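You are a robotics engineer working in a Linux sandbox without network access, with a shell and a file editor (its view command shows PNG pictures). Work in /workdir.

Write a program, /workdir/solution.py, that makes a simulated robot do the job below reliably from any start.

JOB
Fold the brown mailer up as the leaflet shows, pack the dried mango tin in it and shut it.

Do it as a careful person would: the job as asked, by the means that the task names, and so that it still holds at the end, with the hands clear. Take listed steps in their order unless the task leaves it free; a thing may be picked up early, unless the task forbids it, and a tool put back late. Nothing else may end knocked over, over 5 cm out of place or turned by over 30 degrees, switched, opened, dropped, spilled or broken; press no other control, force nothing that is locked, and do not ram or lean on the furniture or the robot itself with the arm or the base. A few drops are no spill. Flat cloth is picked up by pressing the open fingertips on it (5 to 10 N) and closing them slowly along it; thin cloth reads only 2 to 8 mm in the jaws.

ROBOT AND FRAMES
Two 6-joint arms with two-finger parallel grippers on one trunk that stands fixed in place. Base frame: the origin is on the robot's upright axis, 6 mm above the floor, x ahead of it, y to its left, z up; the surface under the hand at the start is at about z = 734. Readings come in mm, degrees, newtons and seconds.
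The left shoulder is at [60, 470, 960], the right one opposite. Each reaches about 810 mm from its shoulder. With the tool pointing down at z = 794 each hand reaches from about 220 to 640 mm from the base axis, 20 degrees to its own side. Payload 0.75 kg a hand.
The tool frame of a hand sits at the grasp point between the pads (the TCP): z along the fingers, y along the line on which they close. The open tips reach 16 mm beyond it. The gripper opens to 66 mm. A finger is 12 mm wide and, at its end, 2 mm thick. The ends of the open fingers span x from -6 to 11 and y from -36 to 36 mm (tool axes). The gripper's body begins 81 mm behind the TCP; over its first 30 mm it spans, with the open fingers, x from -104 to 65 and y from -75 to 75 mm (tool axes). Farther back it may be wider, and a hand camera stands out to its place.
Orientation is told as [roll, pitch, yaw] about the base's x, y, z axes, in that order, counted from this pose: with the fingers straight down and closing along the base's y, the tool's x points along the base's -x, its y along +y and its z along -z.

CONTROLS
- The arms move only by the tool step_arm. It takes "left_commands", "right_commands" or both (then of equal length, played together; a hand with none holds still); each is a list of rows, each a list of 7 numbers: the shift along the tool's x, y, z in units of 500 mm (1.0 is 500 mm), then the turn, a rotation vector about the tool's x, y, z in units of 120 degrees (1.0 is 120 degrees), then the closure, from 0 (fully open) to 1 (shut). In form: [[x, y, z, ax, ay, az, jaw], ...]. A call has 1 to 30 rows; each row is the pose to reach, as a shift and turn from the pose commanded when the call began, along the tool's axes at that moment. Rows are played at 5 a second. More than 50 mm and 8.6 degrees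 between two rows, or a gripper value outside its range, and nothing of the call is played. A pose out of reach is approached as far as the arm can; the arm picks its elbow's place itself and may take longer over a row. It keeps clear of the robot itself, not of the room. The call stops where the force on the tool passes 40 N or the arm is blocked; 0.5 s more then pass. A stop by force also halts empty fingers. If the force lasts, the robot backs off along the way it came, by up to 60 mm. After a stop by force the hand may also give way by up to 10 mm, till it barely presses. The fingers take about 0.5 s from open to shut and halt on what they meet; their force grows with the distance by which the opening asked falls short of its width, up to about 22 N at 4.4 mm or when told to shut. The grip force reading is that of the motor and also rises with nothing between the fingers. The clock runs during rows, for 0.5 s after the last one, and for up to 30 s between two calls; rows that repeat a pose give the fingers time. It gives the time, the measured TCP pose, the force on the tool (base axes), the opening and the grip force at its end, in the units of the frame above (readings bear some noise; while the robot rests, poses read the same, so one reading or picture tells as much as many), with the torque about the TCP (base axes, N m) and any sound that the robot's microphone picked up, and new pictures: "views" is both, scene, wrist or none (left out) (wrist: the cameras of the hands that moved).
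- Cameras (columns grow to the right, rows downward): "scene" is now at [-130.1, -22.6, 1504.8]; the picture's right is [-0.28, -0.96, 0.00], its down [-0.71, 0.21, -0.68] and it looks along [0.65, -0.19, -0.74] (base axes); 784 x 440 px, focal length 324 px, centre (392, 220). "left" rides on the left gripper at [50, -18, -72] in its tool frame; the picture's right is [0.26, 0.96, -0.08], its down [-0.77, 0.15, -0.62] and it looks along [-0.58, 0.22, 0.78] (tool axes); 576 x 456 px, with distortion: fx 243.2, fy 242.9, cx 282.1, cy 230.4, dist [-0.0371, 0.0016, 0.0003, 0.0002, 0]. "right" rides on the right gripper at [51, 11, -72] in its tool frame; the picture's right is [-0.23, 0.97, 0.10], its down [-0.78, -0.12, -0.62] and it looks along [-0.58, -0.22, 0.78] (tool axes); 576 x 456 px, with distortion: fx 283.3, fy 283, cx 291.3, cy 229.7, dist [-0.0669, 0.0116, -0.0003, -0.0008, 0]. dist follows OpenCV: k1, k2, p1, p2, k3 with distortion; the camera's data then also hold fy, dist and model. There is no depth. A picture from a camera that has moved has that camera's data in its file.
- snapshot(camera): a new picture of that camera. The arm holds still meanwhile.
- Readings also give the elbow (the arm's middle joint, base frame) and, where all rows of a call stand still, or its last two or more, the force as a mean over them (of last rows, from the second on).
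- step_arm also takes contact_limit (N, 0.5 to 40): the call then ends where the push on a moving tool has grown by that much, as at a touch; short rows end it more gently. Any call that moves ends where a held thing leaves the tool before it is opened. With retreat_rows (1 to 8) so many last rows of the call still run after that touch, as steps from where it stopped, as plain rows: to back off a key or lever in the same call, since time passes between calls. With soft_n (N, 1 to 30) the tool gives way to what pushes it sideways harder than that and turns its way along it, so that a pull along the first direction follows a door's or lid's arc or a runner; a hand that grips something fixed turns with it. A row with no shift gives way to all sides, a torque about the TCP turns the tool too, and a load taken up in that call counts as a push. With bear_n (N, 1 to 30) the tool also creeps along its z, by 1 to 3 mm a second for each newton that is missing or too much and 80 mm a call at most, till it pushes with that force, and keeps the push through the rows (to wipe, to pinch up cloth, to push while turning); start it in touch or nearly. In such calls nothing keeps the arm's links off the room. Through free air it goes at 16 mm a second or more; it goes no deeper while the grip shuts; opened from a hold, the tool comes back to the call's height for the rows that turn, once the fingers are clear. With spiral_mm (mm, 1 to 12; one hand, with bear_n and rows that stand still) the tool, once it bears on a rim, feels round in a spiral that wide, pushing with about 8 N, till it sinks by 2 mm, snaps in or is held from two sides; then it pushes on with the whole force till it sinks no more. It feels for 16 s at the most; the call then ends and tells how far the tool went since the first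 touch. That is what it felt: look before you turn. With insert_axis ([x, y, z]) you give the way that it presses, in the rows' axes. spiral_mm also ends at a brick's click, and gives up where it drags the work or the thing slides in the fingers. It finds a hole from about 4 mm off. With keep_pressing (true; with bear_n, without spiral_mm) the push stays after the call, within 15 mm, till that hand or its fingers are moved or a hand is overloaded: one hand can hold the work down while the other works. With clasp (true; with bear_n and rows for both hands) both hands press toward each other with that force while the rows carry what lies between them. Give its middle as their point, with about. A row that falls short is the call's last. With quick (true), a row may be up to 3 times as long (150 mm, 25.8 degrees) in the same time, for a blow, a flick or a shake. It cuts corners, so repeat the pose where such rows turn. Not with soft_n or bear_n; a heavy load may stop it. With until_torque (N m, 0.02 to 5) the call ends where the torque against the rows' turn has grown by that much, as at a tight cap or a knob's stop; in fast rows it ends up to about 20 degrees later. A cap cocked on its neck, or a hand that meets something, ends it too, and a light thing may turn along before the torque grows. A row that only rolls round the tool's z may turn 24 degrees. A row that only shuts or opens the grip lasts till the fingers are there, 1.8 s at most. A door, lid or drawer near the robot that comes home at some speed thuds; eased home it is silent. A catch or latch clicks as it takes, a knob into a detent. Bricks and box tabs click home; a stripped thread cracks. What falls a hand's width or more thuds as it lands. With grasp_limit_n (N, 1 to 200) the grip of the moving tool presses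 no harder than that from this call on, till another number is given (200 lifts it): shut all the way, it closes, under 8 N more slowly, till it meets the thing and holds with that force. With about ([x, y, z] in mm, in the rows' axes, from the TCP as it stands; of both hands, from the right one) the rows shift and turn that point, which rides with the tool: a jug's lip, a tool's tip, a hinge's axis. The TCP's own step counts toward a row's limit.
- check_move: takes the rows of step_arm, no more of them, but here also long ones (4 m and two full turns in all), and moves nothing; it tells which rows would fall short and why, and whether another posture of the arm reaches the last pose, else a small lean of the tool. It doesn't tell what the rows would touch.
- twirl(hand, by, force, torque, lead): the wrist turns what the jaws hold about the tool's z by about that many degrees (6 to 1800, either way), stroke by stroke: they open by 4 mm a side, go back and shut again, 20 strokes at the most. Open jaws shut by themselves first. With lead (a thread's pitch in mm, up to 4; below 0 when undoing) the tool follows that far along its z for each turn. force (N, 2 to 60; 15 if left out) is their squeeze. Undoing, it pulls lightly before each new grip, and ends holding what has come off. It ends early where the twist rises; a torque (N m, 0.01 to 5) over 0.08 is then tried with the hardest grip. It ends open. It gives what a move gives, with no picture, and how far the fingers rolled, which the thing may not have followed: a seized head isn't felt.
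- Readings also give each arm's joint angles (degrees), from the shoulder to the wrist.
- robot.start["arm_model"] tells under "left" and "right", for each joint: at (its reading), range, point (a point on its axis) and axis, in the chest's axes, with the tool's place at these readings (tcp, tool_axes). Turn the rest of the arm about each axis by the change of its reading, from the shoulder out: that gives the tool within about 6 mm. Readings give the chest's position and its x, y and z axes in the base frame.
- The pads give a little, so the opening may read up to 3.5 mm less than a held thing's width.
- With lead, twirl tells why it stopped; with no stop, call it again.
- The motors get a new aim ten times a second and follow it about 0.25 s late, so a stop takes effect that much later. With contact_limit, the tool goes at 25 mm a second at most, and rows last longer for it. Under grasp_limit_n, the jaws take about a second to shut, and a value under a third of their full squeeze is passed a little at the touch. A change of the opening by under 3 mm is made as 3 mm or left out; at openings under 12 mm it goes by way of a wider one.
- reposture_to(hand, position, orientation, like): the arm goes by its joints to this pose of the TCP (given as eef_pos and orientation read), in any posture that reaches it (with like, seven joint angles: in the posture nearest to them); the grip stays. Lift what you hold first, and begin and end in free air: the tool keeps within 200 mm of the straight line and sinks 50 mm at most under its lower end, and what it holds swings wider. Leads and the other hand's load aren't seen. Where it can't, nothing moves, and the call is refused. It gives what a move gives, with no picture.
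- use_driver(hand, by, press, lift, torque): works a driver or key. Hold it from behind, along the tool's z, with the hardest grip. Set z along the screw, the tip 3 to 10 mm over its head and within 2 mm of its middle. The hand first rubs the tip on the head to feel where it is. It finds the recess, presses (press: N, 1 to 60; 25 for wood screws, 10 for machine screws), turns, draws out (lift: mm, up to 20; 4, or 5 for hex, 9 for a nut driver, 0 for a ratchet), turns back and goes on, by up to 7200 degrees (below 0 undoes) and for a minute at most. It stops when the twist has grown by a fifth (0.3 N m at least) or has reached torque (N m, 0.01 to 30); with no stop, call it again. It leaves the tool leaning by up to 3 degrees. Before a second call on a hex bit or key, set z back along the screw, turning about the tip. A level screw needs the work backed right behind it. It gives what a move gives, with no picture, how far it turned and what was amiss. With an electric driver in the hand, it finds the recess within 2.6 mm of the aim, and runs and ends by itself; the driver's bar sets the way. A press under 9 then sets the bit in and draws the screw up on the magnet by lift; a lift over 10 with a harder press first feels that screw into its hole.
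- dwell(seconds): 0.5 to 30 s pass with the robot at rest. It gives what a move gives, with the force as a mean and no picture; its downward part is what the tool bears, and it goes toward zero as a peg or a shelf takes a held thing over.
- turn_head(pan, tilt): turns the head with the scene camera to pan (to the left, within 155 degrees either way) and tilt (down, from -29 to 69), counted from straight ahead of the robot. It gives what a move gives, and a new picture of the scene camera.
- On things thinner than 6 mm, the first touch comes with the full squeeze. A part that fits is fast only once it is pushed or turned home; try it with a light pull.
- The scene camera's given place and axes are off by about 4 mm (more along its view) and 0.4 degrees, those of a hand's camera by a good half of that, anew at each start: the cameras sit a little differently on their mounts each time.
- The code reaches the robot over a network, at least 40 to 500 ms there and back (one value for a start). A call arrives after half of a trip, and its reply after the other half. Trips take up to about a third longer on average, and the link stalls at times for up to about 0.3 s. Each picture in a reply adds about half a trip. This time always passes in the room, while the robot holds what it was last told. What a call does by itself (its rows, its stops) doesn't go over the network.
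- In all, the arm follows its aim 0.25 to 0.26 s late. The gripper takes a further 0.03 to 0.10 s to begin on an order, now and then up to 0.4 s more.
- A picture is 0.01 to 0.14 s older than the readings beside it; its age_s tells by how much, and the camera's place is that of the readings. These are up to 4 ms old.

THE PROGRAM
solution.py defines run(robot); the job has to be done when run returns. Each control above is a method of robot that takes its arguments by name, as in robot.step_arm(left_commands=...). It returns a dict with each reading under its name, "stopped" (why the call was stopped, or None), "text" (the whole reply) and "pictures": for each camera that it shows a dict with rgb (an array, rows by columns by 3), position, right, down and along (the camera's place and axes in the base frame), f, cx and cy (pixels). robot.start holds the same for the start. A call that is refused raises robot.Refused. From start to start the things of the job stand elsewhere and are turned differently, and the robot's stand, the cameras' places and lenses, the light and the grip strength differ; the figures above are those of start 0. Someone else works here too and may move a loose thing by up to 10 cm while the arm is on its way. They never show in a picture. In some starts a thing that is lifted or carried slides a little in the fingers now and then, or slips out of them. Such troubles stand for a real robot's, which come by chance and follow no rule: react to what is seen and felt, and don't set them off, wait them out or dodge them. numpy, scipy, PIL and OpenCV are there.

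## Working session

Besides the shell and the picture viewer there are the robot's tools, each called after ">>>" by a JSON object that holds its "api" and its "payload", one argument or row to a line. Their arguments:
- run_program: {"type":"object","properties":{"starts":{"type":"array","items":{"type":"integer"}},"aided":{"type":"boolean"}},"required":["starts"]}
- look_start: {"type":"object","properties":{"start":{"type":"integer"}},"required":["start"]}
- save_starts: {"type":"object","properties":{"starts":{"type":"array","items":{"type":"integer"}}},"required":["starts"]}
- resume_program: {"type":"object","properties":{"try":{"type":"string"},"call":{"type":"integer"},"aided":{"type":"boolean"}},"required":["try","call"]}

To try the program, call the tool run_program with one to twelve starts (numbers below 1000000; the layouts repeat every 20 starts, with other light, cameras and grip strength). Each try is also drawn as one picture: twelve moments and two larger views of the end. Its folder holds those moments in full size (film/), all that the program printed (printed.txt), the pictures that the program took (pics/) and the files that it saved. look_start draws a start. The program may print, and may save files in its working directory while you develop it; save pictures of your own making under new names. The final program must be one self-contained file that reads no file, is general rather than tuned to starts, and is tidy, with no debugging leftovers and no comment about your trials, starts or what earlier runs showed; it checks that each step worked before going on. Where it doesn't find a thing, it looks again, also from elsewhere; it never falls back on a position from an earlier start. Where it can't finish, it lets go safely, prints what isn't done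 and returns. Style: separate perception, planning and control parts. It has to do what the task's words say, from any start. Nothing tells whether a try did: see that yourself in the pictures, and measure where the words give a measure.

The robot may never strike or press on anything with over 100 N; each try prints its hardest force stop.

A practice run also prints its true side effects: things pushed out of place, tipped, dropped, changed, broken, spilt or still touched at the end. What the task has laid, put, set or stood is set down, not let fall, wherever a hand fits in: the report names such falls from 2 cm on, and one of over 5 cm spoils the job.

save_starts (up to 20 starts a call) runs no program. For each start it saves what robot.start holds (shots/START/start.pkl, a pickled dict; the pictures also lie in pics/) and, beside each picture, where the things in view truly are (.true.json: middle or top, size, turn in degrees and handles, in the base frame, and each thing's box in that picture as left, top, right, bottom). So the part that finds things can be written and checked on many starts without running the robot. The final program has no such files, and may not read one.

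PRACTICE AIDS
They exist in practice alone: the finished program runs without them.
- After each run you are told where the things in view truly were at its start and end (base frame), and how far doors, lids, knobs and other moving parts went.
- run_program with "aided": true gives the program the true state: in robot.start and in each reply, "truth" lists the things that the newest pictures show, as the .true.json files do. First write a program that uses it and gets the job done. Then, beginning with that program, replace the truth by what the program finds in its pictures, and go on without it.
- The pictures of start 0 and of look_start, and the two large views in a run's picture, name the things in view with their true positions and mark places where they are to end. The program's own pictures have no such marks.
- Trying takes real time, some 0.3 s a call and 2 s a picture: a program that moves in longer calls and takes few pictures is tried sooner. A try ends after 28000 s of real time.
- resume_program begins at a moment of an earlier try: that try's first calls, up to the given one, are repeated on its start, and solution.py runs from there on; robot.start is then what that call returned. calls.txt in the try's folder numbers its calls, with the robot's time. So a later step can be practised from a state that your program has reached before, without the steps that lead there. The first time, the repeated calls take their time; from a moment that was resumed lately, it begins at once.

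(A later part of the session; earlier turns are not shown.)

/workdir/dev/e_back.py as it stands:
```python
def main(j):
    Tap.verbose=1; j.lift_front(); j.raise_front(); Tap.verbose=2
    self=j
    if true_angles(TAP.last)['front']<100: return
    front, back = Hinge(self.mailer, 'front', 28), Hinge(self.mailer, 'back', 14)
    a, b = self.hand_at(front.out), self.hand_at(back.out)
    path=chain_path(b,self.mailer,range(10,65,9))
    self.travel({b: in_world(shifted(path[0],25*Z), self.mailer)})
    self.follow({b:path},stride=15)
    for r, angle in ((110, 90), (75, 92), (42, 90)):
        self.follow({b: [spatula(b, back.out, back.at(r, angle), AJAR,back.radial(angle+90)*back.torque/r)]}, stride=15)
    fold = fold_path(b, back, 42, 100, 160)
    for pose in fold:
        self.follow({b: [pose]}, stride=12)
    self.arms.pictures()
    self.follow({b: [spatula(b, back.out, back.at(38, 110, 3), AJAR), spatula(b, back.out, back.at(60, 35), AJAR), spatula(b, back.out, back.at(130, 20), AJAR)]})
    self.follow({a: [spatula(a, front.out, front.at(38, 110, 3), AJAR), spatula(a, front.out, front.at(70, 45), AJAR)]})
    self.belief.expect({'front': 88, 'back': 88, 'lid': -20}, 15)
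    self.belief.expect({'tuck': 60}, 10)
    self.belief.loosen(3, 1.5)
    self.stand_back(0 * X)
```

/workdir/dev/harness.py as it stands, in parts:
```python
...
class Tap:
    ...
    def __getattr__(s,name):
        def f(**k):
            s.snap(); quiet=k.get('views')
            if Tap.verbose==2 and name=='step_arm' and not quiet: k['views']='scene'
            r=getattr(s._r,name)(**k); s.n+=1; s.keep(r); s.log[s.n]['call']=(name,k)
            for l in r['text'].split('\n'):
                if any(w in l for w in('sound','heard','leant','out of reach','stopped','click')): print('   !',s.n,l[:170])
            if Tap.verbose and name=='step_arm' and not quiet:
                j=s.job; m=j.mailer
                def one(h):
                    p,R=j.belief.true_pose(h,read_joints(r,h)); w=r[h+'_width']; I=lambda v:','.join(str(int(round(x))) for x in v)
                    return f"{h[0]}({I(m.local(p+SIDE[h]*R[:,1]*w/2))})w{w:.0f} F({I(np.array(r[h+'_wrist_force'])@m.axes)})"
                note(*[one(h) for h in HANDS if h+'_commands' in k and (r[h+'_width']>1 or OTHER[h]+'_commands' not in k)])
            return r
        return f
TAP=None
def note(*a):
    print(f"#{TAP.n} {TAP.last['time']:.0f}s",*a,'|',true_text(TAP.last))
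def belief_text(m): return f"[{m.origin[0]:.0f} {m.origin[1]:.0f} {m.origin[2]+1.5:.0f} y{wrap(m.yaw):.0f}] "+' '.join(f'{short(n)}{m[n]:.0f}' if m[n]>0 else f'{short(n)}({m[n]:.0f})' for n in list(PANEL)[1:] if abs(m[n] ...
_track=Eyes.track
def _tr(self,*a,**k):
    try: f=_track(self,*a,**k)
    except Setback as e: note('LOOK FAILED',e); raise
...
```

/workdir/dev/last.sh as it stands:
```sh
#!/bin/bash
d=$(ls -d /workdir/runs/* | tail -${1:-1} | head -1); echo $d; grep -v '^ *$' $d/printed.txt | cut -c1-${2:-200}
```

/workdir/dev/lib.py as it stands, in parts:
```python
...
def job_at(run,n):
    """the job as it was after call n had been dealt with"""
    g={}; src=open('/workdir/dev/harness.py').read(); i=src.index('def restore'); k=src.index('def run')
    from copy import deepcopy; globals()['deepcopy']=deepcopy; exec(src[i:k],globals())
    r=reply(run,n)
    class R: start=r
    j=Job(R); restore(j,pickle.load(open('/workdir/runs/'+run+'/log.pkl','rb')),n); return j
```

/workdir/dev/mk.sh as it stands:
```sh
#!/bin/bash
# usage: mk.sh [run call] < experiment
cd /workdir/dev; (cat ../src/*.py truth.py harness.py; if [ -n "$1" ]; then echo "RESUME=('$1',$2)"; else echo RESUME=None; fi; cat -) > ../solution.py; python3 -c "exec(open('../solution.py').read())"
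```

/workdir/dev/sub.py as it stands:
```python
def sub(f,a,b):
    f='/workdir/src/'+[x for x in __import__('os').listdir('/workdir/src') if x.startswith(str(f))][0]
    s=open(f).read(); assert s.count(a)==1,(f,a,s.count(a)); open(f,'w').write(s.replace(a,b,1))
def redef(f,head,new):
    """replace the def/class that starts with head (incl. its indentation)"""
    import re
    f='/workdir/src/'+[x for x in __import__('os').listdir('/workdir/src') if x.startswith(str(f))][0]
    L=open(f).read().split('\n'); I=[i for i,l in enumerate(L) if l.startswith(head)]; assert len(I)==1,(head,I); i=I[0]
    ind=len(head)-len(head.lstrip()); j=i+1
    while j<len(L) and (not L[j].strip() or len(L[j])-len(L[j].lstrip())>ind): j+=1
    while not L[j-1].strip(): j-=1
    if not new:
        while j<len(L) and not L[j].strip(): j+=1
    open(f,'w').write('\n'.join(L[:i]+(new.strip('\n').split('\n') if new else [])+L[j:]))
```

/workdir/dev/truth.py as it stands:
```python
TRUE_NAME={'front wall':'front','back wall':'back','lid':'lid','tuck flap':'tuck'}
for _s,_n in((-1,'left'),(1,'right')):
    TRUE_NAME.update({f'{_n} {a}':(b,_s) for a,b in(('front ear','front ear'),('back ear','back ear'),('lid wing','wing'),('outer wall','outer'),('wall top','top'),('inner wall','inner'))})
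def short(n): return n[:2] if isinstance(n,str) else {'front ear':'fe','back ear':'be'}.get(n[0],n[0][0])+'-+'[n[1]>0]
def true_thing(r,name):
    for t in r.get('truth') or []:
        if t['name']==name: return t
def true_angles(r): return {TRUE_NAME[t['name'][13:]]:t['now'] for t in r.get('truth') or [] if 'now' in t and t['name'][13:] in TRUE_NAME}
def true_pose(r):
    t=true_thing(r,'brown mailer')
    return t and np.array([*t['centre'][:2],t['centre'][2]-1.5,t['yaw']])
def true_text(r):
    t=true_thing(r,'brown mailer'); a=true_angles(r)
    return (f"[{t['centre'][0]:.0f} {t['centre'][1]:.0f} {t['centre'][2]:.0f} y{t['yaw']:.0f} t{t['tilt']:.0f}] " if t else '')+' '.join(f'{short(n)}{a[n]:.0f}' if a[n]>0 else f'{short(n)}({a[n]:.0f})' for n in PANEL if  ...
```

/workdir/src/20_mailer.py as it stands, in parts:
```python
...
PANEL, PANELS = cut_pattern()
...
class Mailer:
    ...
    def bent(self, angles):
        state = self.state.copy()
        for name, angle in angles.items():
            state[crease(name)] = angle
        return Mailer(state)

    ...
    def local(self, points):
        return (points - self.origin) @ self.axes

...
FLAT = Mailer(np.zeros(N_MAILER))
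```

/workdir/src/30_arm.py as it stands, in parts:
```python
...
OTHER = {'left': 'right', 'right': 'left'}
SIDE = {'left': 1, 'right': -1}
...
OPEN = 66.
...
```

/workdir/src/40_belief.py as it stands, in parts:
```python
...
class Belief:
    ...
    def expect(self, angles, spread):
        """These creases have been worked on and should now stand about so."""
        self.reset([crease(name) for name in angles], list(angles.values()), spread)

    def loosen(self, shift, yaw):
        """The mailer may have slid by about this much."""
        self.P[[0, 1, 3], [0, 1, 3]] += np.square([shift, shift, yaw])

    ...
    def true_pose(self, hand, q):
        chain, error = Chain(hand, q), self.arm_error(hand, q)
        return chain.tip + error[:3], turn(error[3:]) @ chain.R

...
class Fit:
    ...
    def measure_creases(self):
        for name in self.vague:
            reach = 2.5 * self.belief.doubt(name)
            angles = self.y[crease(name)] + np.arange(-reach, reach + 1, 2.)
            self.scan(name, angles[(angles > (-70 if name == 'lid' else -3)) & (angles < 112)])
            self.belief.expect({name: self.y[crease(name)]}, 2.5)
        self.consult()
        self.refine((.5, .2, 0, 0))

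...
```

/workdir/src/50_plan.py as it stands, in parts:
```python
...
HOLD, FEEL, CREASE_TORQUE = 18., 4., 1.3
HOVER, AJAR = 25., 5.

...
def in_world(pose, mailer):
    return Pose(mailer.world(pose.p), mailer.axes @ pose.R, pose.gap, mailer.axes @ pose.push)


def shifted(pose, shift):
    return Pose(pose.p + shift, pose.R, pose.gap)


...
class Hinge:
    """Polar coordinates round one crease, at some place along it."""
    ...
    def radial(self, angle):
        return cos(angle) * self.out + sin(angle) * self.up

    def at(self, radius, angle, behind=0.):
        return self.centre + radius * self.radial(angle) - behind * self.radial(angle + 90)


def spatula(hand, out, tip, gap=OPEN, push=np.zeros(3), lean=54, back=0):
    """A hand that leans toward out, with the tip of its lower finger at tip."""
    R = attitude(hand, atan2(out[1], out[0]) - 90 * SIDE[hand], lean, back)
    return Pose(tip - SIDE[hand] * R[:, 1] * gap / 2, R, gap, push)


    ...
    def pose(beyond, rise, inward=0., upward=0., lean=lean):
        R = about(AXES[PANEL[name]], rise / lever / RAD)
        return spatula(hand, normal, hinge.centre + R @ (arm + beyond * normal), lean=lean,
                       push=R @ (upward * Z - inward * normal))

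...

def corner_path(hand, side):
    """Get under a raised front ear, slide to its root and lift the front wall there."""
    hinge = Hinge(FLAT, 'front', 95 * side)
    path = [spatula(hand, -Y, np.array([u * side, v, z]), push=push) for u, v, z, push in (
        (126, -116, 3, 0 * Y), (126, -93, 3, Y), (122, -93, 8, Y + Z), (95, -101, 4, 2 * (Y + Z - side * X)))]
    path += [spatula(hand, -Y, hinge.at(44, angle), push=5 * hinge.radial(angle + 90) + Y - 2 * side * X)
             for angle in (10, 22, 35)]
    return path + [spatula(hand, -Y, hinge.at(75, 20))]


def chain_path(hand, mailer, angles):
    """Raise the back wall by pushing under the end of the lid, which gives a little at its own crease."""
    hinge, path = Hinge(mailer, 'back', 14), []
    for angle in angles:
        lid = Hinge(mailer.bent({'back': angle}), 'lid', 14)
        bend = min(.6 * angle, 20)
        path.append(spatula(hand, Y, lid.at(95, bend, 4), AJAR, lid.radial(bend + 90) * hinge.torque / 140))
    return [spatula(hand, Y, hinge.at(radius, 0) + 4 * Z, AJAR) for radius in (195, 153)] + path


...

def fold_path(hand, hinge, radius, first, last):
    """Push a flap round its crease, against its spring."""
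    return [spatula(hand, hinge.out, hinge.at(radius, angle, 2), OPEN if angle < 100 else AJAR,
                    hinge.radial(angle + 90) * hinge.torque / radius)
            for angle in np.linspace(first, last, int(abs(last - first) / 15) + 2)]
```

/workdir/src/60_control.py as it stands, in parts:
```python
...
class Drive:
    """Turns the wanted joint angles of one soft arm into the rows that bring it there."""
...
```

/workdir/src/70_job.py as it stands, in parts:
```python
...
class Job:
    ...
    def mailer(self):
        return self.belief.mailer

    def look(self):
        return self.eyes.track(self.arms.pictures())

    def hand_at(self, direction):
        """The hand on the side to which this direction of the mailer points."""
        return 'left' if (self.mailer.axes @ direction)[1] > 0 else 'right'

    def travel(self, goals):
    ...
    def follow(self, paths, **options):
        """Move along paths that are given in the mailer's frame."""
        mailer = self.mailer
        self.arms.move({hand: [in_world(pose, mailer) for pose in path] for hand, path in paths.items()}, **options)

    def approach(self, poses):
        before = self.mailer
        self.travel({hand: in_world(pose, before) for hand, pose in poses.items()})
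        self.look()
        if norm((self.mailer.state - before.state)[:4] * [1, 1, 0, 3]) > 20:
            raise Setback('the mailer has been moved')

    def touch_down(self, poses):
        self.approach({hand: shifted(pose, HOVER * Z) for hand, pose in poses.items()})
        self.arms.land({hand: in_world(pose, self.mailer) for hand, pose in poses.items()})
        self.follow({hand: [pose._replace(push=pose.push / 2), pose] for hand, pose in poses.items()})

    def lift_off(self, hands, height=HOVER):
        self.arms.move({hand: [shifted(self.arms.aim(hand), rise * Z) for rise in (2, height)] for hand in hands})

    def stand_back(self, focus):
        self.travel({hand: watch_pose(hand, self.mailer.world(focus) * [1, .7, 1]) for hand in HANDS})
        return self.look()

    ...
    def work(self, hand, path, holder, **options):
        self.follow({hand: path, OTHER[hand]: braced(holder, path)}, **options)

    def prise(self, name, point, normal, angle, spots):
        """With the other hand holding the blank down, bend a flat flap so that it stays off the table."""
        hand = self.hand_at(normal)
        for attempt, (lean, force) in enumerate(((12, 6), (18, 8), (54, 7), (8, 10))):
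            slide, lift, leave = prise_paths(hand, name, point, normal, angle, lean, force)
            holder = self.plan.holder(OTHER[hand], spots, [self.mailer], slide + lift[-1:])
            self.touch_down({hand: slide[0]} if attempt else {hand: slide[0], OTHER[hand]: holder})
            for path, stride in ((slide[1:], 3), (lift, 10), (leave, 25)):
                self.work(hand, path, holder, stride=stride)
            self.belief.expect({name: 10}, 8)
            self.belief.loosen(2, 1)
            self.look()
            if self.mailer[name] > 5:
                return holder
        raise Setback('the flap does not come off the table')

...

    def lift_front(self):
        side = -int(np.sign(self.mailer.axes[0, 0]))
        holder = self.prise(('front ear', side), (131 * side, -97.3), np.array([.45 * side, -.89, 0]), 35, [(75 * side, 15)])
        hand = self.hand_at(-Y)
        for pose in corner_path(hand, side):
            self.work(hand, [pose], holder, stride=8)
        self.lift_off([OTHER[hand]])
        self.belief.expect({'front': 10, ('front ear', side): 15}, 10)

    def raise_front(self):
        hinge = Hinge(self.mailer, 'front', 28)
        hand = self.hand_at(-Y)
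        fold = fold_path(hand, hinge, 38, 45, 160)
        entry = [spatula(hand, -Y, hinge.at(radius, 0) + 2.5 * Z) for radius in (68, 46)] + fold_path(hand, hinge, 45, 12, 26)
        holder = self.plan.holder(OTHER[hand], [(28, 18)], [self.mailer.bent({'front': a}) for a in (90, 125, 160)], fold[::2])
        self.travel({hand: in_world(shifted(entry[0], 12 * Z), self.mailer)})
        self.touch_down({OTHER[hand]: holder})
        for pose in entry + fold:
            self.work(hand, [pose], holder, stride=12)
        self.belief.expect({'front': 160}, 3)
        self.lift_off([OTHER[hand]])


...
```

>>> {"api": "resume_program", "payload": {
  "try": "040_start0",
  "call": 54,
  "aided": true
}}

```text
start 0: the program ran to its end; ended at 160 s after 20 calls; force stops 0; side effects: none; picture: runs/044_start0/film.png
truly, at the start (base frame, mm): brown mailer middle [366.0, 130.0, 735.0], turned 48.0 degrees; dried mango tin middle [428.0, -286.0, 751.0], turned -156.0 degrees; brown mailer inside top [363.0, 133.0, 737.0], turned 48.0 degrees; brown mailer right outer wall middle [444.0, 217.0, 735.0], turned to -0.0 degrees (shut 90.0, open 0.0); brown mailer right wall top middle [464.0, 240.0, 735.0], turned to 0.0 degrees (shut 90.0, open 0.0); brown mailer right back ear middle [380.0, 268.0, 735.0], turned to 0.0 degrees (shut 90.0, open 0.0); brown mailer right inner wall middle [484.0, 261.0, 735.0], turned to 0.0 degrees (shut 90.0, open 0.0); brown mailer right front ear middle [501.0, 159.0, 735.0], turned to -0.0 degrees (shut 90.0, open 0.0); brown mailer back wall middle [304.0, 185.0, 735.0], turned to -0.0 degrees (shut 90.0, open 0.0); brown mailer front wall middle [427.0, 75.0, 735.0], turned to 0.0 degrees (shut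 90.0, open 0.0); brown mailer right lid wing middle [308.0, 314.0, 735.0], turned to 0.0 degrees (shut 90.0, open 0.0); brown mailer lid middle [243.0, 240.0, 735.0], turned to -0.0 degrees (shut 90.0, open 0.0); brown mailer left front ear middle [351.0, -8.0, 735.0], turned to -0.0 degrees (shut 90.0, open 0.0); brown mailer left outer wall middle [287.0, 42.0, 735.0], turned to -0.0 degrees (shut 90.0, open 0.0); brown mailer left back ear middle [230.0, 101.0, 735.0], turned to 0.0 degrees (shut 90.0, open 0.0); brown mailer left inner wall middle [247.0, -2.0, 735.0], turned to 0.0 degrees (shut 90.0, open 0.0)
truly, at the end (base frame, mm): brown mailer middle [403.0, -24.0, 735.0], turned 26.0 degrees; dried mango tin middle [504.0, -368.0, 751.0], turned -156.0 degrees; brown mailer inside top [401.0, -21.0, 737.0], turned 26.0 degrees; brown mailer front wall middle [440.0, -98.0, 736.0], turned to 1.3 degrees (shut 90.0, open 0.0); brown mailer back wall middle [366.0, 50.0, 738.0], turned to 5.8 degrees (shut 90.0, open 0.0); brown mailer right outer wall middle [508.0, 28.0, 735.0], turned to 0.1 degrees (shut 90.0, open 0.0); brown mailer right back ear middle [467.0, 99.0, 738.0], turned to 0.1 degrees (shut 90.0, open 0.0); brown mailer left front ear middle [341.0, -146.0, 746.0], turned to 24.6 degrees (shut 90.0, open 0.0); brown mailer right wall top middle [535.0, 41.0, 735.0], turned to -0.1 degrees (shut 90.0, open 0.0); brown mailer right front ear middle [540.0, -48.0, 736.0], turned to 0.0 degrees (shut 90.0, open 0.0); brown mailer left outer wall middle [298.0, -77.0, 735.0], turned to 0.2 degrees (shut 90.0, open 0.0); brown mailer right inner wall middle [561.0, 54.0, 735.0], turned to -0.1 degrees (shut 90.0, open 0.0); brown mailer lid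 middle [331.0, 122.0, 750.0], turned to 4.5 degrees (shut 90.0, open 0.0); brown mailer left back ear middle [266.0, -1.0, 738.0], turned to 0.2 degrees (shut 90.0, open 0.0); brown mailer right lid wing middle [418.0, 167.0, 751.0], turned to 0.1 degrees (shut 90.0, open 0.0); brown mailer left wall top middle [271.0, -90.0, 735.0], turned to -0.0 degrees (shut 90.0, open 0.0)
truly, parts that move: brown mailer right outer wall turns from 90 (shut) to 0 (open) degrees: -0 at the start, -0 to 0.1 on the way, 0.1 at the end; brown mailer right wall top turns from 90 (shut) to 0 (open) degrees: 0 at the start, -0.1 to 0 on the way, -0.1 at the end; brown mailer right back ear turns from 90 (shut) to 0 (open) degrees: 0 at the start, 0 to 0.1 on the way, 0.1 at the end; brown mailer right inner wall turns from 90 (shut) to 0 (open) degrees: 0 at the start, -0.1 to 0 on the way, -0.1 at the end; brown mailer right front ear turns from 90 (shut) to 0 (open) degrees: -0 at the start, -0 to -0 on the way, 0 at the end; brown mailer back wall turns from 90 (shut) to 0 (open) degrees: -0 at the start, -0 to 5.8 on the way, 5.8 at the end; brown mailer front wall turns from 90 (shut) to 0 (open) degrees: 0 at the start, 0 to 6.8 on the way, 1.3 at the end; brown mailer right lid wing turns from 90 (shut) to 0 (open) degrees: 0 at the start, 0 to 0.1 on the way, 0.1 at the end
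```

```bash
cd /workdir && dev/last.sh 1 170
```

```text
/workdir/runs/044_start0
#55 126s r(-135,-105,27)w66 F(-3,-2,2) | [399 -46 735 y12 t0] ba5 li4 tu65
#56 127s look q0.79 [391 -49 736 y12] ba8 tu67 | [399 -46 735 y12 t0] ba5 li4 tu65
#57 130s r(-135,-104,1)w66 F(-10,-8,18) | [400 -48 735 y13 t0] ba5 li4 tu65
#58 132s r(-137,-106,1)w65 F(0,2,4) | [400 -48 735 y13 t0] ba5 li4 tu65
#59 134s r(-132,-97,1)w66 F(-12,-13,12) | [400 -47 735 y13 t0] ba5 li4 tu65
#60 137s r(-124,-96,23)w66 F(-7,-11,-3) | [401 -44 735 y15 t0] fr7 ba5 li4 tu65 fe-24
#61 140s r(-131,-111,27)w66 F(0,1,2) | [401 -43 735 y15 t0] ba5 li4 tu65 fe-9
#62 141s look q0.78 [393 -47 736 y15] ba8 tu67 fe-9 | [401 -43 735 y15 t0] ba5 li4 tu65 fe-9
#63 144s r(-125,-114,4)w66 F(-4,0,3) | [401 -43 735 y15 t0] ba5 li4 tu65 fe-9
#64 145s r(-124,-98,3)w66 F(-5,-7,4) | [401 -43 735 y15 t0] ba5 li4 tu65 fe-13
#65 146s r(-122,-97,9)w66 F(-4,-7,-5) | [401 -42 735 y16 t0] fr3 ba5 li4 tu65 fe-21
#66 148s r(-93,-99,7)w66 F(-8,-4,3) | [403 -24 735 y26 t0] ba6 li4 tu65 fe-21
#67 149s r(-89,-98,17)w66 F(3,-2,-7) | [403 -24 735 y26 t0] fr4 ba6 li4 tu65 fe-38
#68 150s r(-90,-94,27)w66 F(5,-3,-6) | [403 -24 735 y26 t0] fr6 ba6 li4 tu65 fe-49
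#69 151s r(-91,-90,33)w66 F(3,-2,-6) | [403 -24 735 y26 t0] fr6 ba6 li4 tu65 fe-55
#70 153s r(-92,-125,31)w66 F(4,1,-5) | [403 -24 735 y26 t0] ba6 li4 tu65 fe-25
#71 155s l(-70,16,28)w0 F(2,-6,-6) | [403 -24 735 y26 t0] ba6 li4 tu65 fe-25
#72 157s r(27,-120,16)w66 F(-6,-1,3) | [403 -24 735 y26 t0] ba6 li4 fe-25
#73 158s l(33,20,27)w0 F(-4,8,2) | [403 -24 735 y26 t0] ba6 li4 fe-25
#74 159s look q0.86 [396 -28 736 y26] ba8 tu67 fe-25 | [403 -24 735 y26 t0] ba6 li4 fe-25
  File "solution.py", line 1615, in main
    Tap.verbose=1; j.lift_front(); j.raise_front(); Tap.verbose=2
  File "solution.py", line 1515, in raise_front
    self.touch_down({OTHER[hand]: holder})
  File "solution.py", line 1380, in touch_down
    self.approach({hand: shifted(pose, HOVER * Z) for hand, pose in poses.items()})
  File "solution.py", line 1377, in approach
    raise Setback('the mailer has been moved')
<run_path>.Setback: the mailer has been moved
```

```bash
cd /workdir && python3 - <<'E'
exec(open('/workdir/dev/sub.py').read())
redef(50,'def corner_path','''
def corner_path(hand, side):
    """Get under a raised front ear, pinch it, turn the front wall up by it and let go."""
    hinge = Hinge(FLAT, 'front', 114 * side)
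    path = [spatula(hand, -Y, np.array([u * side, v, z]), gap, push) for u, v, z, gap, push in (
        (126, -116, 3, OPEN, 0 * Y), (126, -92, 3, OPEN, Y), (118, -88, 9, 36, 2 * Y + Z))]
    path += [spatula(hand, -Y, hinge.at(radius, angle), gap, push * hinge.radial(angle + 90), min(54, 90 - angle))
             for radius, angle, gap, push in ((33, 24, 12, 3), (33, 36, 0, 3), (33, 52, 0, 3), (33, 36, 40, 0),
                                              (75, 20, 40, 0))]
    return path
''')
sub(70,"[(75 * side, 15)]","[(70 * side, -5)]")
E
dev/mk.sh 040_start0 54 < dev/e_back.py
```

```text
(no output)
```

>>> {"api": "resume_program", "payload": {
  "try": "040_start0",
  "call": 54,
  "aided": true
}}

```text
start 0: the program ran to its end; ended at 239 s after 62 calls; force stops 0; side effects: none; picture: runs/045_start0/film.png
truly, at the start (base frame, mm): brown mailer middle [366.0, 130.0, 735.0], turned 48.0 degrees; dried mango tin middle [428.0, -286.0, 751.0], turned -156.0 degrees; brown mailer inside top [363.0, 133.0, 737.0], turned 48.0 degrees; brown mailer right outer wall middle [444.0, 217.0, 735.0], turned to -0.0 degrees (shut 90.0, open 0.0); brown mailer right wall top middle [464.0, 240.0, 735.0], turned to 0.0 degrees (shut 90.0, open 0.0); brown mailer right back ear middle [380.0, 268.0, 735.0], turned to 0.0 degrees (shut 90.0, open 0.0); brown mailer right inner wall middle [484.0, 261.0, 735.0], turned to 0.0 degrees (shut 90.0, open 0.0); brown mailer right front ear middle [501.0, 159.0, 735.0], turned to -0.0 degrees (shut 90.0, open 0.0); brown mailer back wall middle [304.0, 185.0, 735.0], turned to -0.0 degrees (shut 90.0, open 0.0); brown mailer front wall middle [427.0, 75.0, 735.0], turned to 0.0 degrees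 (shut 90.0, open 0.0); brown mailer right lid wing middle [308.0, 314.0, 735.0], turned to 0.0 degrees (shut 90.0, open 0.0); brown mailer lid middle [243.0, 240.0, 735.0], turned to -0.0 degrees (shut 90.0, open 0.0); brown mailer left front ear middle [351.0, -8.0, 735.0], turned to -0.0 degrees (shut 90.0, open 0.0); brown mailer left outer wall middle [287.0, 42.0, 735.0], turned to -0.0 degrees (shut 90.0, open 0.0); brown mailer left back ear middle [230.0, 101.0, 735.0], turned to 0.0 degrees (shut 90.0, open 0.0); brown mailer left inner wall middle [247.0, -2.0, 735.0], turned to 0.0 degrees (shut 90.0, open 0.0)
truly, at the end (base frame, mm): brown mailer middle [413.0, -36.0, 735.0], turned 17.0 degrees; dried mango tin middle [504.0, -368.0, 751.0], turned -156.0 degrees; brown mailer inside top [412.0, -32.0, 737.0], turned 17.0 degrees; brown mailer tuck flap middle [385.0, 56.0, 910.0], turned to 49.1 degrees (shut 90.0, open 0.0); brown mailer lid middle [388.0, 47.0, 838.0], turned to -9.8 degrees (shut 90.0, open 0.0); brown mailer left front ear middle [331.0, -134.0, 762.0], turned to -40.6 degrees (shut 90.0, open 0.0); brown mailer left lid wing middle [293.0, 19.0, 839.0], turned to 0.2 degrees (shut 90.0, open 0.0); brown mailer right lid wing middle [482.0, 76.0, 839.0], turned to 0.1 degrees (shut 90.0, open 0.0); brown mailer front wall middle [428.0, -88.0, 761.0], turned to 96.2 degrees (shut 90.0, open 0.0); brown mailer left wall top middle [272.0, -79.0, 735.0], turned to 0.9 degrees (shut 90.0, open 0.0); brown mailer left inner wall middle [244.0, -87.0, 736.0], turned to 0.2 degrees (shut 90.0, open 0.0); brown mailer left outer wall middle [300.0, -70.0, 735.0], turned to 0.1 degrees (shut 90.0, open 0.0); brown mailer back wall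 middle [395.0, 23.0, 761.0], turned to 78.5 degrees (shut 90.0, open 0.0); brown mailer left back ear middle [287.0, -8.0, 760.0], turned to -4.5 degrees (shut 90.0, open 0.0); brown mailer right back ear middle [502.0, 57.0, 760.0], turned to -4.5 degrees (shut 90.0, open 0.0); brown mailer right front ear middle [535.0, -73.0, 762.0], turned to -40.6 degrees (shut 90.0, open 0.0)
truly, parts that move: brown mailer right outer wall turns from 90 (shut) to 0 (open) degrees: -0 at the start, -0 to 1.2 on the way, 0.1 at the end; brown mailer right wall top turns from 90 (shut) to 0 (open) degrees: 0 at the start, -0.1 to 0.1 on the way, 0 at the end; brown mailer right back ear turns from 90 (shut) to 0 (open) degrees: 0 at the start, -17.2 to 0.5 on the way, -4.5 at the end; brown mailer right inner wall turns from 90 (shut) to 0 (open) degrees: 0 at the start, -0.1 to 0.1 on the way, 0.1 at the end; brown mailer right front ear turns from 90 (shut) to 0 (open) degrees: -0 at the start, -72 to -0 on the way, -40.6 at the end; brown mailer back wall turns from 90 (shut) to 0 (open) degrees: -0 at the start, -0 to 144.5 on the way, 78.5 at the end; brown mailer front wall turns from 90 (shut) to 0 (open) degrees: 0 at the start, 0 to 160.6 on the way, 96.2 at the end; brown mailer right lid wing turns from 90 (shut) to 0 (open) degrees: 0 at the start, 0 to 0.1 on the way, 0.1 at the end
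```

```bash
cd /workdir && dev/last.sh 1 170
```

```text
/workdir/runs/045_start0
#55 127s r(-134,-104,28)w66 F(-2,-1,2) | [399 -46 735 y12 t0] ba5 li4
#56 128s look q0.80 [391 -49 736 y12] ba8 tu67 | [399 -46 735 y12 t0] ba5 li4 tu65
#57 130s r(-137,-105,1)w66 F(-4,-3,12) | [400 -49 735 y13 t0] ba5 li4 tu65
#58 132s r(-137,-107,1)w65 F(-1,-1,8) | [400 -49 735 y13 t0] ba5 li4 tu65
#59 134s r(-132,-98,1)w66 F(-12,-13,10) | [400 -47 735 y13 t0] ba6 li4 tu65
#60 138s r(-119,-84,29)w66 F(0,0,-5) | [401 -44 735 y13 t0] ba6 li4 tu65
#61 140s r(-132,-110,27)w66 F(1,1,2) | [401 -44 735 y13 t0] ba6 li4 tu65
#62 141s look q0.84 [394 -48 736 y13] ba8 tu67 | [401 -44 735 y13 t0] ba6 li4
#63 146s r(-134,-105,30)w66 F(1,0,3) | [401 -44 735 y13 t0] ba6 li4
#64 147s look q0.84 [394 -48 736 y13] ba8 tu67 | [401 -44 735 y13 t0] ba6 li4 tu65
#65 149s r(-133,-104,1)w66 F(-1,-3,7) | [401 -44 735 y13 t0] ba6 li4 tu65
#66 150s r(-135,-105,1)w64 F(3,1,3) | [401 -44 735 y13 t0] ba6 li4 tu65
#67 152s r(-133,-95,1)w66 F(-12,-15,11) | [401 -44 735 y13 t0] ba6 li4 tu65
#68 156s r(-128,-93,23)w66 F(-11,-13,-1) | [401 -44 735 y13 t0] fr6 ba6 li4 tu65 fe-26
#69 158s r(-131,-110,26)w66 F(1,1,2) | [401 -44 735 y13 t0] ba6 li4 tu65 fe-11
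#70 160s look q0.80 [394 -47 736 y13] ba8 tu67 fe-12 | [401 -44 735 y13 t0] ba6 li4 fe-11
#71 162s r(-125,-113,5)w66 F(-4,1,2) | [401 -44 735 y13 t0] ba6 li4 fe-11
#72 164s r(-124,-98,2)w66 F(-8,-10,7) | [401 -44 735 y13 t0] ba6 li4 fe-12
#73 165s r(-121,-95,5)w38 F(-13,-14,5) | [403 -41 735 y13 t0] ba6 li5 fe-19
   ! 74 stopped in row 2 (right hand): the held thing left the tool; the commanded pose is now the measured one
#74 167s r(-115,-91,14)w10 F(-1,-2,0) | [405 -35 735 y15 t0] fr13 ba6 li5 fe-17
#75 168s r(-113,-91,16)w13 F(-6,-8,0) | [406 -33 735 y16 t0] fr10 ba6 li5 fe-22
#76 170s r(-113,-89,19)w7 F(1,-5,-7) | [406 -33 735 y16 t0] fr20 ba6 li5 fe-12
#77 171s r(-114,-84,26)w6 F(-2,-5,-6) | [406 -33 735 y16 t0] fr35 ba6 li5 fe-10
#78 173s r(-114,-88,18)w41 F(-2,-3,4) | [406 -33 735 y16 t0] fr15 ba6 li5 fe-20
#79 175s r(-114,-127,28)w41 F(4,1,-6) | [406 -33 735 y16 t0] fr14 ba6 li5 fe-12
#80 177s l(-68,-6,30)w0 F(2,-7,-6) | [405 -33 735 y16 t0] fr14 ba6 li5 fe-12
#81 178s r(26,-124,14)w66 F(-6,0,3) | [405 -33 735 y16 t0] fr14 ba6 li5 fe-12
#82 180s l(26,18,27)w0 F(1,0,-3) | [405 -33 735 y16 t0] fr14 ba6 li5 fe-12
#83 181s look q0.84 [398 -37 736 y16] fr13 ba8 tu67 fe-15 | [405 -33 735 y16 t0] fr14 ba6 li5 fe-12
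#84 184s l(24,13,5)w0 F(0,-1,5) | [405 -34 735 y16 t0] fr14 ba6 li5 fe-12
#85 186s l(24,13,4)w0 F(2,-8,16) | [405 -33 735 y16 t0] fr14 ba6 li5 fe-12
#86 187s r(26,-123,3)w66 F(-7,0,3) | [405 -33 735 y16 t0] fr14 ba6 li5 fe-12
#87 188s r(27,-101,3)w66 F(-5,-1,3) | [405 -33 735 y16 t0] fr14 ba6 li5 fe-12
#88 190s r(29,-97,12)w66 F(3,-1,-7) | [405 -32 735 y16 t0] fr20 ba6 li5 fe-12
#89 191s r(28,-94,20)w66 F(10,1,-8) | [404 -32 735 y16 t0] fr29 ba6 li5 fe-12
#90 192s r(28,-87,24)w66 F(5,-5,-7) | [404 -31 735 y16 t0] fr37 ba6 li5 fe-12
#91 193s r(29,-82,29)w66 F(4,-5,-8) | [404 -31 735 y16 t0] fr46 ba6 li5 fe-12
#92 194s r(27,-73,33)w66 F(4,-7,-5) | [404 -29 735 y16 t0] fr60 ba6 li5 fe-12
#93 195s r(27,-60,36)w66 F(-4,-7,3) | [403 -29 735 y16 t0] fr81 ba6 li5 fe-12
#94 197s r(24,-39,44)w10 F(-6,-5,12) | [403 -28 736 y16 t0] fr109 ba6 li5 fe-12 o-(-2)
#95 198s r(25,-33,41)w9 F(-4,-5,12) | [403 -28 737 y16 t1] fr118 ba6 li5 fe-11 o-(-4) t-3
   ! 96 stopped in row 1 (right hand): the held thing left the tool; the commanded pose is now the measured one
#96 199s r(22,-27,37)w4 F(0,-1,2) | [403 -28 735 y16 t0] fr127 ba6 li5
#97 200s r(23,-23,33)w4 F(-8,-4,8) | [403 -28 735 y16 t0] fr135 ba6 li5
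#98 202s r(23,-19,29)w3 F(-9,-9,14) | [403 -28 735 y16 t0] fr142 ba6 li5 fe-(-12) fe+(-12)
#99 203s r(24,-16,26)w2 F(-17,-10,21) | [403 -27 735 y16 t0] fr148 ba6 li5 fe-(-29) fe+(-29)
#100 205s l(30,17,27)w0 F(3,-7,-5) | [403 -27 735 y16 t0] fr160 ba6 li5 fe-(-68) fe+(-68)
#101 211s l(14,249,32)w4 F(-3,3,3) | [403 -27 735 y16 t0] fr160 ba6 li5 tu65 fe-(-69) fe+(-69)
#102 216s l(15,94,143)w4 F(-2,7,3) | [407 -30 735 y17 t0] fr160 ba66 li19 tu65 fe-(-70) fe+(-70)
#103 218s l(15,58,112)w4 F(-2,7,3) | [407 -30 735 y17 t0] fr160 ba84 li17 tu65 fe-(-70) fe+(-70)
#104 219s l(13,54,78)w4 F(-2,7,4) | [407 -30 735 y17 t0] fr160 ba91 li13 tu65 fe-(-70) fe+(-70)
#105 221s l(11,52,48)w4 F(-3,7,6) | [407 -30 735 y17 t0] fr160 ba102 li8 tu65 fe-(-70) fe+(-70)
#106 222s l(11,47,47)w4 F(-2,7,5) | [407 -30 735 y17 t0] fr160 ba108 li8 tu65 fe-(-70) fe+(-70)
#107 223s l(12,40,44)w4 F(-2,8,6) | [407 -30 735 y17 t0] fr160 ba116 li2 tu59 fe-(-70) fe+(-70)
#108 224s l(15,33,39)w5 F(-3,9,8) | [407 -30 735 y17 t0] fr160 ba125 li(-6) tu48 fe-(-70) fe+(-70)
#109 225s l(15,27,35)w3 F(-4,13,12) | [407 -30 735 y17 t0] fr160 ba135 li(-17) tu38 fe-(-70) fe+(-70)
#110 226s l(16,20,32)w3 F(-4,17,18) | [411 -34 735 y17 t0] fr160 ba139 li(-21) tu34 fe-(-70) be-(-4) fe+(-70) be+(-4)
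#111 228s l(18,15,30)w2 F(-6,19,21) | [413 -36 735 y17 t0] fr160 ba143 li(-26) tu31 fe-(-71) be-(-10) fe+(-71) be+(-10)
#113 232s l(14,176,51)w4 F(2,-4,-5) | [413 -36 735 y17 t0] fr161 ba78 li(-10) tu49 fe-(-72) fe+(-72) be+(-4)
#114 234s r(28,-106,50)w5 F(7,2,-5) | [413 -36 735 y17 t0] fr96 ba78 li(-10) tu49 fe-(-41) be-(-4) fe+(-41) be+(-4)
#115 237s l(-1,243,149)w66 F(0,1,-3) r(-118,-184,149)w66 F(6,2,-1) | [413 -36 735 y17 t0] fr96 ba78 li(-10) tu49 fe-(-41) be-(-4) fe+(-41) be+(-4)
#116 238s look q0.78 [405 -40 736 y17] fr98 ba79 li(-11) tu49 fe-15 | [413 -36 735 y17 t0] fr96 ba78 li(-10) tu49 fe-(-41) be-(-4) fe+(-41) be+(-4)
```

```bash
cd /workdir && python3 - <<'E'
exec(open('/workdir/dev/sub.py').read())
redef(50,'def corner_path','''
def corner_path(hand, side):
    """Get under a raised front ear, pinch it, turn the front wall up by it and let go."""
    hinge = Hinge(FLAT, 'front', 114 * side)
    path = [spatula(hand, -Y, np.array([u * side, v, z]), gap, push) for u, v, z, gap, push in (
        (126, -116, 3, OPEN, 0 * Y), (126, -93, 3, OPEN, Y), (124, -92, 16, 45, Y + 2 * Z), (118, -84, 12, 30, 2 * (Y + Z)))]
    path += [spatula(hand, -Y, hinge.at(radius, angle), gap, push * hinge.radial(angle + 90), min(54, 90 - angle))
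             for radius, angle, gap, push in ((32, 36, 0, 3), (32, 52, 0, 4), (33, 36, 40, 0), (75, 20, 40, 0))]
    return path
''')
redef(50,'def fold_path','''
def fold_path(hand, hinge, radius, first, last, count=None):
    """Push a flap round its crease, against its spring."""
    return [spatula(hand, hinge.out, hinge.at(radius, angle, 2), OPEN if angle < 60 else AJAR,
                    hinge.radial(angle + 90) * hinge.torque / radius)
            for angle in np.linspace(first, last, count or int(abs(last - first) / 15) + 2)]


def overfold_path(hand, hinge, last):
    """Bend a wall far enough inward to spring back upright; toward the end its ears ride up on the side walls."""
    path = fold_path(hand, hinge, WALL_RADIUS, EARS_TOUCH, last, 4)
    return [pose._replace(push=pose.push * load) for pose, load in zip(path, (1, 1.8, 2.2, 2.2))]
''')
sub(50,"HOVER, AJAR = 25., 5.","HOVER, AJAR = 25., 7.\nWALL_RADIUS, EARS_TOUCH = 37., 136.")
sub(50,"    return [spatula(hand, Y, hinge.at(radius, 0) + 4 * Z, AJAR) for radius in (195, 153)] + path",
"""    path += [fold_path(hand, hinge, radius, 90, 90)[0] for radius in (110, 75, WALL_RADIUS)]
    return [spatula(hand, Y, hinge.at(radius, 0) + 4 * Z, AJAR) for radius in (195, 153)] + path""")
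sub(70,"((12, 6), (18, 8), (54, 7), (8, 10))","((18, 8), (14, 9), (22, 8), (54, 7))")
redef(70,'    def lift_front','''
    def lift_front(self):
        side = -int(np.sign(self.mailer.axes[0, 0]))
        holder = self.prise(('front ear', side), (131 * side, -97.3), np.array([.45 * side, -.89, 0]), 35, [(70 * side, -5)])
        hand = self.hand_at(-Y)
        self.work(hand, corner_path(hand, side), holder, stride=5)
        self.lift_off([OTHER[hand]])
        self.belief.expect({'front': 15, ('front ear', side): 12}, 8)
        self.belief.loosen(5, 2)
        self.look()
''')
redef(70,'    def raise_front','''
    def raise_walls(self, lasts=(150, 150)):
        hinges = [Hinge(FLAT, name, 24) for name in ('front', 'back')]
        (front, back), (a, b) = hinges, [self.hand_at(hinge.out) for hinge in hinges]
        if self.mailer['back'] < 40:
            path = [spatula(a, -Y, front.at(radius, 0) + 3 * Z) for radius in (68, 46)] + fold_path(a, front, 45, 12, 26)
            path += fold_path(a, front, WALL_RADIUS, 45, EARS_TOUCH)
            holder = self.plan.holder(b, [(24, 18)], [self.mailer.bent({'front': angle}) for angle in (90, 140)], path[::2])
            self.travel({a: in_world(shifted(path[0], 12 * Z), self.mailer)})
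            self.touch_down({b: holder})
            self.work(a, path, holder, stride=12)
            self.belief.expect({'front': EARS_TOUCH}, 3)
            self.lift_off([b])
            path = chain_path(b, self.mailer, range(10, 65, 9)) + fold_path(b, back, WALL_RADIUS, 100, EARS_TOUCH)
            self.travel({b: in_world(shifted(path[0], HOVER * Z), self.mailer)})
            self.follow({b: path}, stride=15)
        else:
            self.approach({hand: spatula(hand, hinge.out, hinge.at(110, 15), AJAR) for hand, hinge in zip((a, b), hinges)})
            self.follow({hand: fold_path(hand, hinge, WALL_RADIUS, 60, EARS_TOUCH) for hand, hinge in zip((a, b), hinges)}, stride=12)
        self.follow({hand: overfold_path(hand, hinge, last) for hand, hinge, last in zip((a, b), hinges, lasts)}, pause=8)
        self.follow({hand: [spatula(hand, hinge.out, hinge.at(radius, angle, 3), AJAR) for radius, angle in ((37, 125), (37, 90), (60, 35), (110, 20))]
                     for hand, hinge in zip((a, b), hinges)})
        self.belief.expect({'front': 84, 'back': 84, 'lid': -12, 'tuck': 55}, 15)
        self.belief.expect({(ear, side): -10 for ear in ('front ear', 'back ear') for side in (-1, 1)}, 14)
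        self.belief.loosen(5, 2)
        self.stand_back(0 * X)
''')
sub(40,"angles[(angles > (-70 if name == 'lid' else -3)) & (angles < 112)]","angles[(angles > (-3 if PANELS[PANEL[name]].parent == 0 else -70)) & (angles < 125)]")
E
dev/mk.sh 040_start0 54 <<'E'
def main(j):
    Tap.verbose=1; j.lift_front(); j.raise_walls()
E
```

```text
(no output)
```

>>> {"api": "resume_program", "payload": {
  "try": "040_start0",
  "call": 54,
  "aided": true
}}

```text
start 0: the program ran to its end; ended at 232 s after 43 calls; force stops 0; side effects: none; picture: runs/046_start0/film.png
truly, at the start (base frame, mm): brown mailer middle [366.0, 130.0, 735.0], turned 48.0 degrees; dried mango tin middle [428.0, -286.0, 751.0], turned -156.0 degrees; brown mailer inside top [363.0, 133.0, 737.0], turned 48.0 degrees; brown mailer right outer wall middle [444.0, 217.0, 735.0], turned to -0.0 degrees (shut 90.0, open 0.0); brown mailer right wall top middle [464.0, 240.0, 735.0], turned to 0.0 degrees (shut 90.0, open 0.0); brown mailer right back ear middle [380.0, 268.0, 735.0], turned to 0.0 degrees (shut 90.0, open 0.0); brown mailer right inner wall middle [484.0, 261.0, 735.0], turned to 0.0 degrees (shut 90.0, open 0.0); brown mailer right front ear middle [501.0, 159.0, 735.0], turned to -0.0 degrees (shut 90.0, open 0.0); brown mailer back wall middle [304.0, 185.0, 735.0], turned to -0.0 degrees (shut 90.0, open 0.0); brown mailer front wall middle [427.0, 75.0, 735.0], turned to 0.0 degrees (shut 90.0, open 0.0); brown mailer right lid wing middle [308.0, 314.0, 735.0], turned to 0.0 degrees (shut 90.0, open 0.0); brown mailer lid middle [243.0, 240.0, 735.0], turned to -0.0 degrees (shut 90.0, open 0.0); brown mailer left front ear middle [351.0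, -8.0, 735.0], turned to -0.0 degrees (shut 90.0, open 0.0); brown mailer left outer wall middle [287.0, 42.0, 735.0], turned to -0.0 degrees (shut 90.0, open 0.0); brown mailer left back ear middle [230.0, 101.0, 735.0], turned to 0.0 degrees (shut 90.0, open 0.0); brown mailer left inner wall middle [247.0, -2.0, 735.0], turned to 0.0 degrees (shut 90.0, open 0.0)
truly, at the end (base frame, mm): brown mailer middle [380.0, 42.0, 735.0], turned 15.0 degrees; dried mango tin middle [504.0, -368.0, 751.0], turned -156.0 degrees; brown mailer inside top [379.0, 46.0, 737.0], turned 15.0 degrees; brown mailer tuck flap middle [322.0, 262.0, 782.0], turned to 50.2 degrees (shut 90.0, open 0.0); brown mailer lid middle [338.0, 200.0, 751.0], turned to 4.6 degrees (shut 90.0, open 0.0); brown mailer left lid wing middle [243.0, 176.0, 752.0], turned to 0.2 degrees (shut 90.0, open 0.0); brown mailer back wall middle [359.0, 122.0, 738.0], turned to 6.3 degrees (shut 90.0, open 0.0); brown mailer right lid wing middle [434.0, 226.0, 752.0], turned to 0.1 degrees (shut 90.0, open 0.0); brown mailer left back ear middle [251.0, 92.0, 738.0], turned to 0.1 degrees (shut 90.0, open 0.0); brown mailer left front ear middle [291.0, -56.0, 757.0], turned to 21.6 degrees (shut 90.0, open 0.0); brown mailer right back ear middle [468.0, 149.0, 738.0], turned to 0.0 degrees (shut 90.0, open 0.0); brown mailer front wall middle [400.0, -34.0, 750.0], turned to 35.3 degrees (shut 90.0, open 0.0); brown mailer left outer wall middle [266.0, 12.0, 735.0], turned to 0.0 degrees (shut 90.0, open 0.0); brown mailer left wall top middle [237.0, 4.0, 735.0], turned to -0.0 degrees (shut 90.0, open 0.0); brown mailer right outer wall middle [494.0, 72.0, 735.0], turned to 0.0 degrees (shut 90.0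, open 0.0); brown mailer left inner wall middle [209.0, -3.0, 735.0], turned to -0.0 degrees (shut 90.0, open 0.0)
truly, parts that move: brown mailer right outer wall turns from 90 (shut) to 0 (open) degrees: -0 at the start, -0 to 0.2 on the way, 0 at the end; brown mailer right wall top turns from 90 (shut) to 0 (open) degrees: 0 at the start, -0.1 to 0 on the way, -0 at the end; brown mailer right back ear turns from 90 (shut) to 0 (open) degrees: 0 at the start, 0 to 0.1 on the way, 0 at the end; brown mailer right inner wall turns from 90 (shut) to 0 (open) degrees: 0 at the start, 0 to 0 on the way, -0 at the end; brown mailer right front ear turns from 90 (shut) to 0 (open) degrees: -0 at the start, -0 to -0 on the way, 0 at the end; brown mailer back wall turns from 90 (shut) to 0 (open) degrees: -0 at the start, -0 to 6.8 on the way, 6.3 at the end; brown mailer front wall turns from 90 (shut) to 0 (open) degrees: 0 at the start, 0 to 60.4 on the way, 35.3 at the end; brown mailer right lid wing turns from 90 (shut) to 0 (open) degrees: 0 at the start, 0 to 0.1 on the way, 0.1 at the end
```

```bash
cd /workdir && dev/last.sh 1 190
```

```text
/workdir/runs/046_start0
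#55 126s r(-134,-105,28)w66 F(1,1,2) | [399 -46 735 y12 t0] ba5 li4
#56 128s look q0.80 [391 -49 736 y12] ba8 tu67 | [399 -46 735 y12 t0] ba5 li4 tu65
#57 130s r(-135,-105,1)w66 F(-8,-7,14) | [400 -49 735 y13 t0] ba5 li4 tu65
#58 132s r(-136,-108,1)w65 F(-1,-1,6) | [400 -49 735 y13 t0] ba5 li4 tu65
#59 134s r(-131,-96,1)w66 F(-12,-14,9) | [400 -45 735 y13 t0] ba6 li4 tu65
#60 138s r(-119,-79,32)w66 F(-1,1,-4) | [401 -41 735 y13 t0] ba6 li4 tu65
#61 140s r(-132,-109,27)w66 F(1,0,3) | [401 -41 735 y13 t0] ba6 li4 tu65
#62 141s look q0.79 [394 -45 736 y13] ba8 tu67 | [401 -41 735 y13 t0] ba6 li4
#63 146s r(-135,-106,30)w66 F(2,0,2) | [401 -41 735 y13 t0] ba6 li4
#64 147s look q0.84 [394 -45 736 y13] ba8 tu67 | [401 -41 735 y13 t0] ba6 li4 tu65
#65 149s r(-136,-106,0)w66 F(-2,-2,9) | [401 -41 735 y13 t0] ba6 li4 tu65
#66 150s r(-136,-106,2)w65 F(2,1,9) | [401 -41 735 y13 t0] ba6 li4 tu65
#67 152s r(-132,-93,1)w66 F(-10,-12,7) | [401 -38 735 y13 t0] ba6 li5 tu65
#68 156s r(-118,-79,32)w66 F(2,1,-3) | [401 -36 735 y13 t0] ba6 li5 tu65 fe-3
#69 159s r(-130,-110,26)w66 F(1,0,2) | [401 -36 735 y13 t0] ba6 li5 tu65 fe-3
#70 160s look q0.84 [394 -40 736 y13] ba8 tu67 fe-3 | [401 -36 735 y13 t0] ba6 li5 fe-3
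#71 164s r(-133,-105,29)w66 F(1,0,2) | [401 -36 735 y13 t0] ba6 li5 fe-3
#72 165s look q0.85 [394 -40 736 y13] ba8 tu67 fe-3 | [401 -36 735 y13 t0] ba6 li5 tu65 fe-3
#73 167s r(-133,-105,1)w66 F(-7,-6,12) | [401 -36 735 y13 t0] ba6 li5 tu65 fe-3
#74 168s r(-133,-104,1)w65 F(3,2,8) | [401 -36 735 y13 t0] ba6 li5 tu65 fe-3
#75 170s r(-130,-93,2)w66 F(-14,-18,20) | [400 -33 735 y14 t0] ba6 li5 tu65 fe-3
#76 174s r(-118,-84,29)w66 F(0,-1,-7) | [401 -30 735 y14 t0] fr5 ba6 li5 tu65 fe-48
#77 177s r(-132,-110,28)w66 F(1,1,2) | [401 -31 735 y14 t0] ba6 li5 tu65 fe-20
#78 178s look q0.84 [394 -34 735 y14] ba8 tu67 fe-20 | [401 -31 735 y14 t0] ba6 li5 fe-20
#79 185s r(-112,-113,29)w40 F(4,1,-5) | [404 -15 735 y22 t0] fr14 ba6 li5 fe-22
#80 186s r(-112,-124,30)w40 F(4,2,-5) | [403 -15 735 y22 t0] fr14 ba6 li5 fe-22
#81 188s l(-64,-6,26)w0 F(2,-6,-6) | [403 -15 735 y22 t0] fr14 ba6 li5 fe-22
#82 189s look q0.81 [396 -19 736 y22] fr13 ba8 tu67 fe-22 | [403 -15 735 y22 t0] fr14 ba6 li5 tu65 fe-22
#83 192s r(23,-122,14)w66 F(-7,0,2) | [403 -15 735 y22 t0] fr14 ba6 li5 fe-22
#84 194s l(25,22,25)w0 F(-3,8,2) | [403 -15 735 y22 t0] fr14 ba6 li5 fe-22
#85 195s look q0.84 [397 -19 736 y22] fr13 ba8 tu67 fe-22 | [403 -15 735 y22 t0] fr14 ba6 li5 fe-22
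#86 197s l(26,16,3)w0 F(-4,10,10) | [406 -18 735 y22 t0] fr14 ba6 li5 fe-22
#87 199s l(26,16,4)w0 F(2,-7,18) | [406 -18 735 y22 t0] fr14 ba6 li5 fe-22
#88 204s r(37,-59,27)w9 F(-7,-14,9) | [402 0 735 y24 t0] fr60 ba7 li5 fe-22
   ! 89 stopped in row 6 (right hand): the held thing left the tool; the commanded pose is now the measured one
#89 206s l(26,19,5)w0 F(1,0,2) | [375 46 736 y15 t0] fr46 ba6 li5 fe-22
#90 208s l(25,19,28)w0 F(3,-8,-5) | [375 47 737 y15 t2] fr38 ba6 li5 fe-22
#91 212s l(16,249,31)w6 F(-2,3,4) | [375 45 740 y15 t4] fr35 ba4 tu57 fe-22
#92 219s l(11,55,56)w6 F(-2,5,3) | [390 32 744 y17 t8] fr35 ba6 li4 fe-22
#93 220s l(18,33,25)w6 F(-1,6,4) | [390 32 744 y17 t8] fr35 ba6 li4 fe-22
#94 224s l(14,31,8)w6 F(-2,4,4) r(-1,0,4)w7 F(-7,-2,4) | [379 41 737 y14 t2] fr35 ba6 li4 fe-22
#95 227s l(25,156,39)w6 F(3,-4,-6) r(24,-162,35)w7 F(1,2,-3) | [380 42 738 y15 t3] fr35 ba6 li4 tu50
#96 231s l(23,235,148)w66 F(1,1,-5) r(-137,-175,147)w66 F(4,1,-3) | [380 42 735 y15 t0] fr35 ba6 li5 tu50 fe-22
#97 232s look q0.45 [373 39 736 y14] fr34 ba58 li(-2) tu26 fe-12 be-3 fe+(-15) be+5 | [380 42 735 y15 t0] fr35 ba6 li5 tu50 fe-22
```

```bash
cd /workdir && python3 - <<'E'
s=open('/workdir/dev/harness.py').read()
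s=s.replace("""return f"{h[0]}({I(m.local(p+SIDE[h]*R[:,1]*w/2))})w{w:.0f} F""","""e=(p-j.belief.true_pose(h,s.aims[h])[0])@m.axes if h in getattr(s,'aims',{}) else 0*p
                    return f"{h[0]}({I(m.local(p+SIDE[h]*R[:,1]*w/2))})e({I(e)})w{w:.0f} F""")
s=s.replace(" and (r[h+'_width']>1 or OTHER[h]+'_commands' not in k)])"," ])")
s=s.replace("TAP=None\n","""TAP=None
_rows=Drive.rows
def _rw(self,steps):
    if TAP and len(steps): TAP.__dict__.setdefault('aims',{})[self.hand]=steps[-1][0]
    return _rows(self,steps)
Drive.rows=_rw
""").replace("getattr(s,'aims',{})","s.__dict__.get('aims',{})")
open('/workdir/dev/harness.py','w').write(s)
E
dev/mk.sh 046_start0 87 <<'E'
def main(j):
    Tap.verbose=1; self=j
    hinges = [Hinge(FLAT, name, 24) for name in ('front', 'back')]
    (front, back), (a, b) = hinges, [self.hand_at(hinge.out) for hinge in hinges]
    path = [spatula(a, -Y, front.at(radius, 0) + 3 * Z) for radius in (68, 46)] + fold_path(a, front, 45, 12, 26)
    path += [spatula(a, front.out, front.at(40, angle, 2), OPEN, front.radial(angle + 90) * front.torque / 40) for angle in range(45,136,15)]
    holder = self.plan.holder(b, [(24, 18)], [self.mailer.bent({'front': angle}) for angle in (90, 140)], path[::2])
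    for k in range(0,len(path),2):
        self.work(a, path[k:k+2], holder, stride=3)
    self.work(a,path[-1:],holder,pause=15)
E
```

```text
(no output)
```

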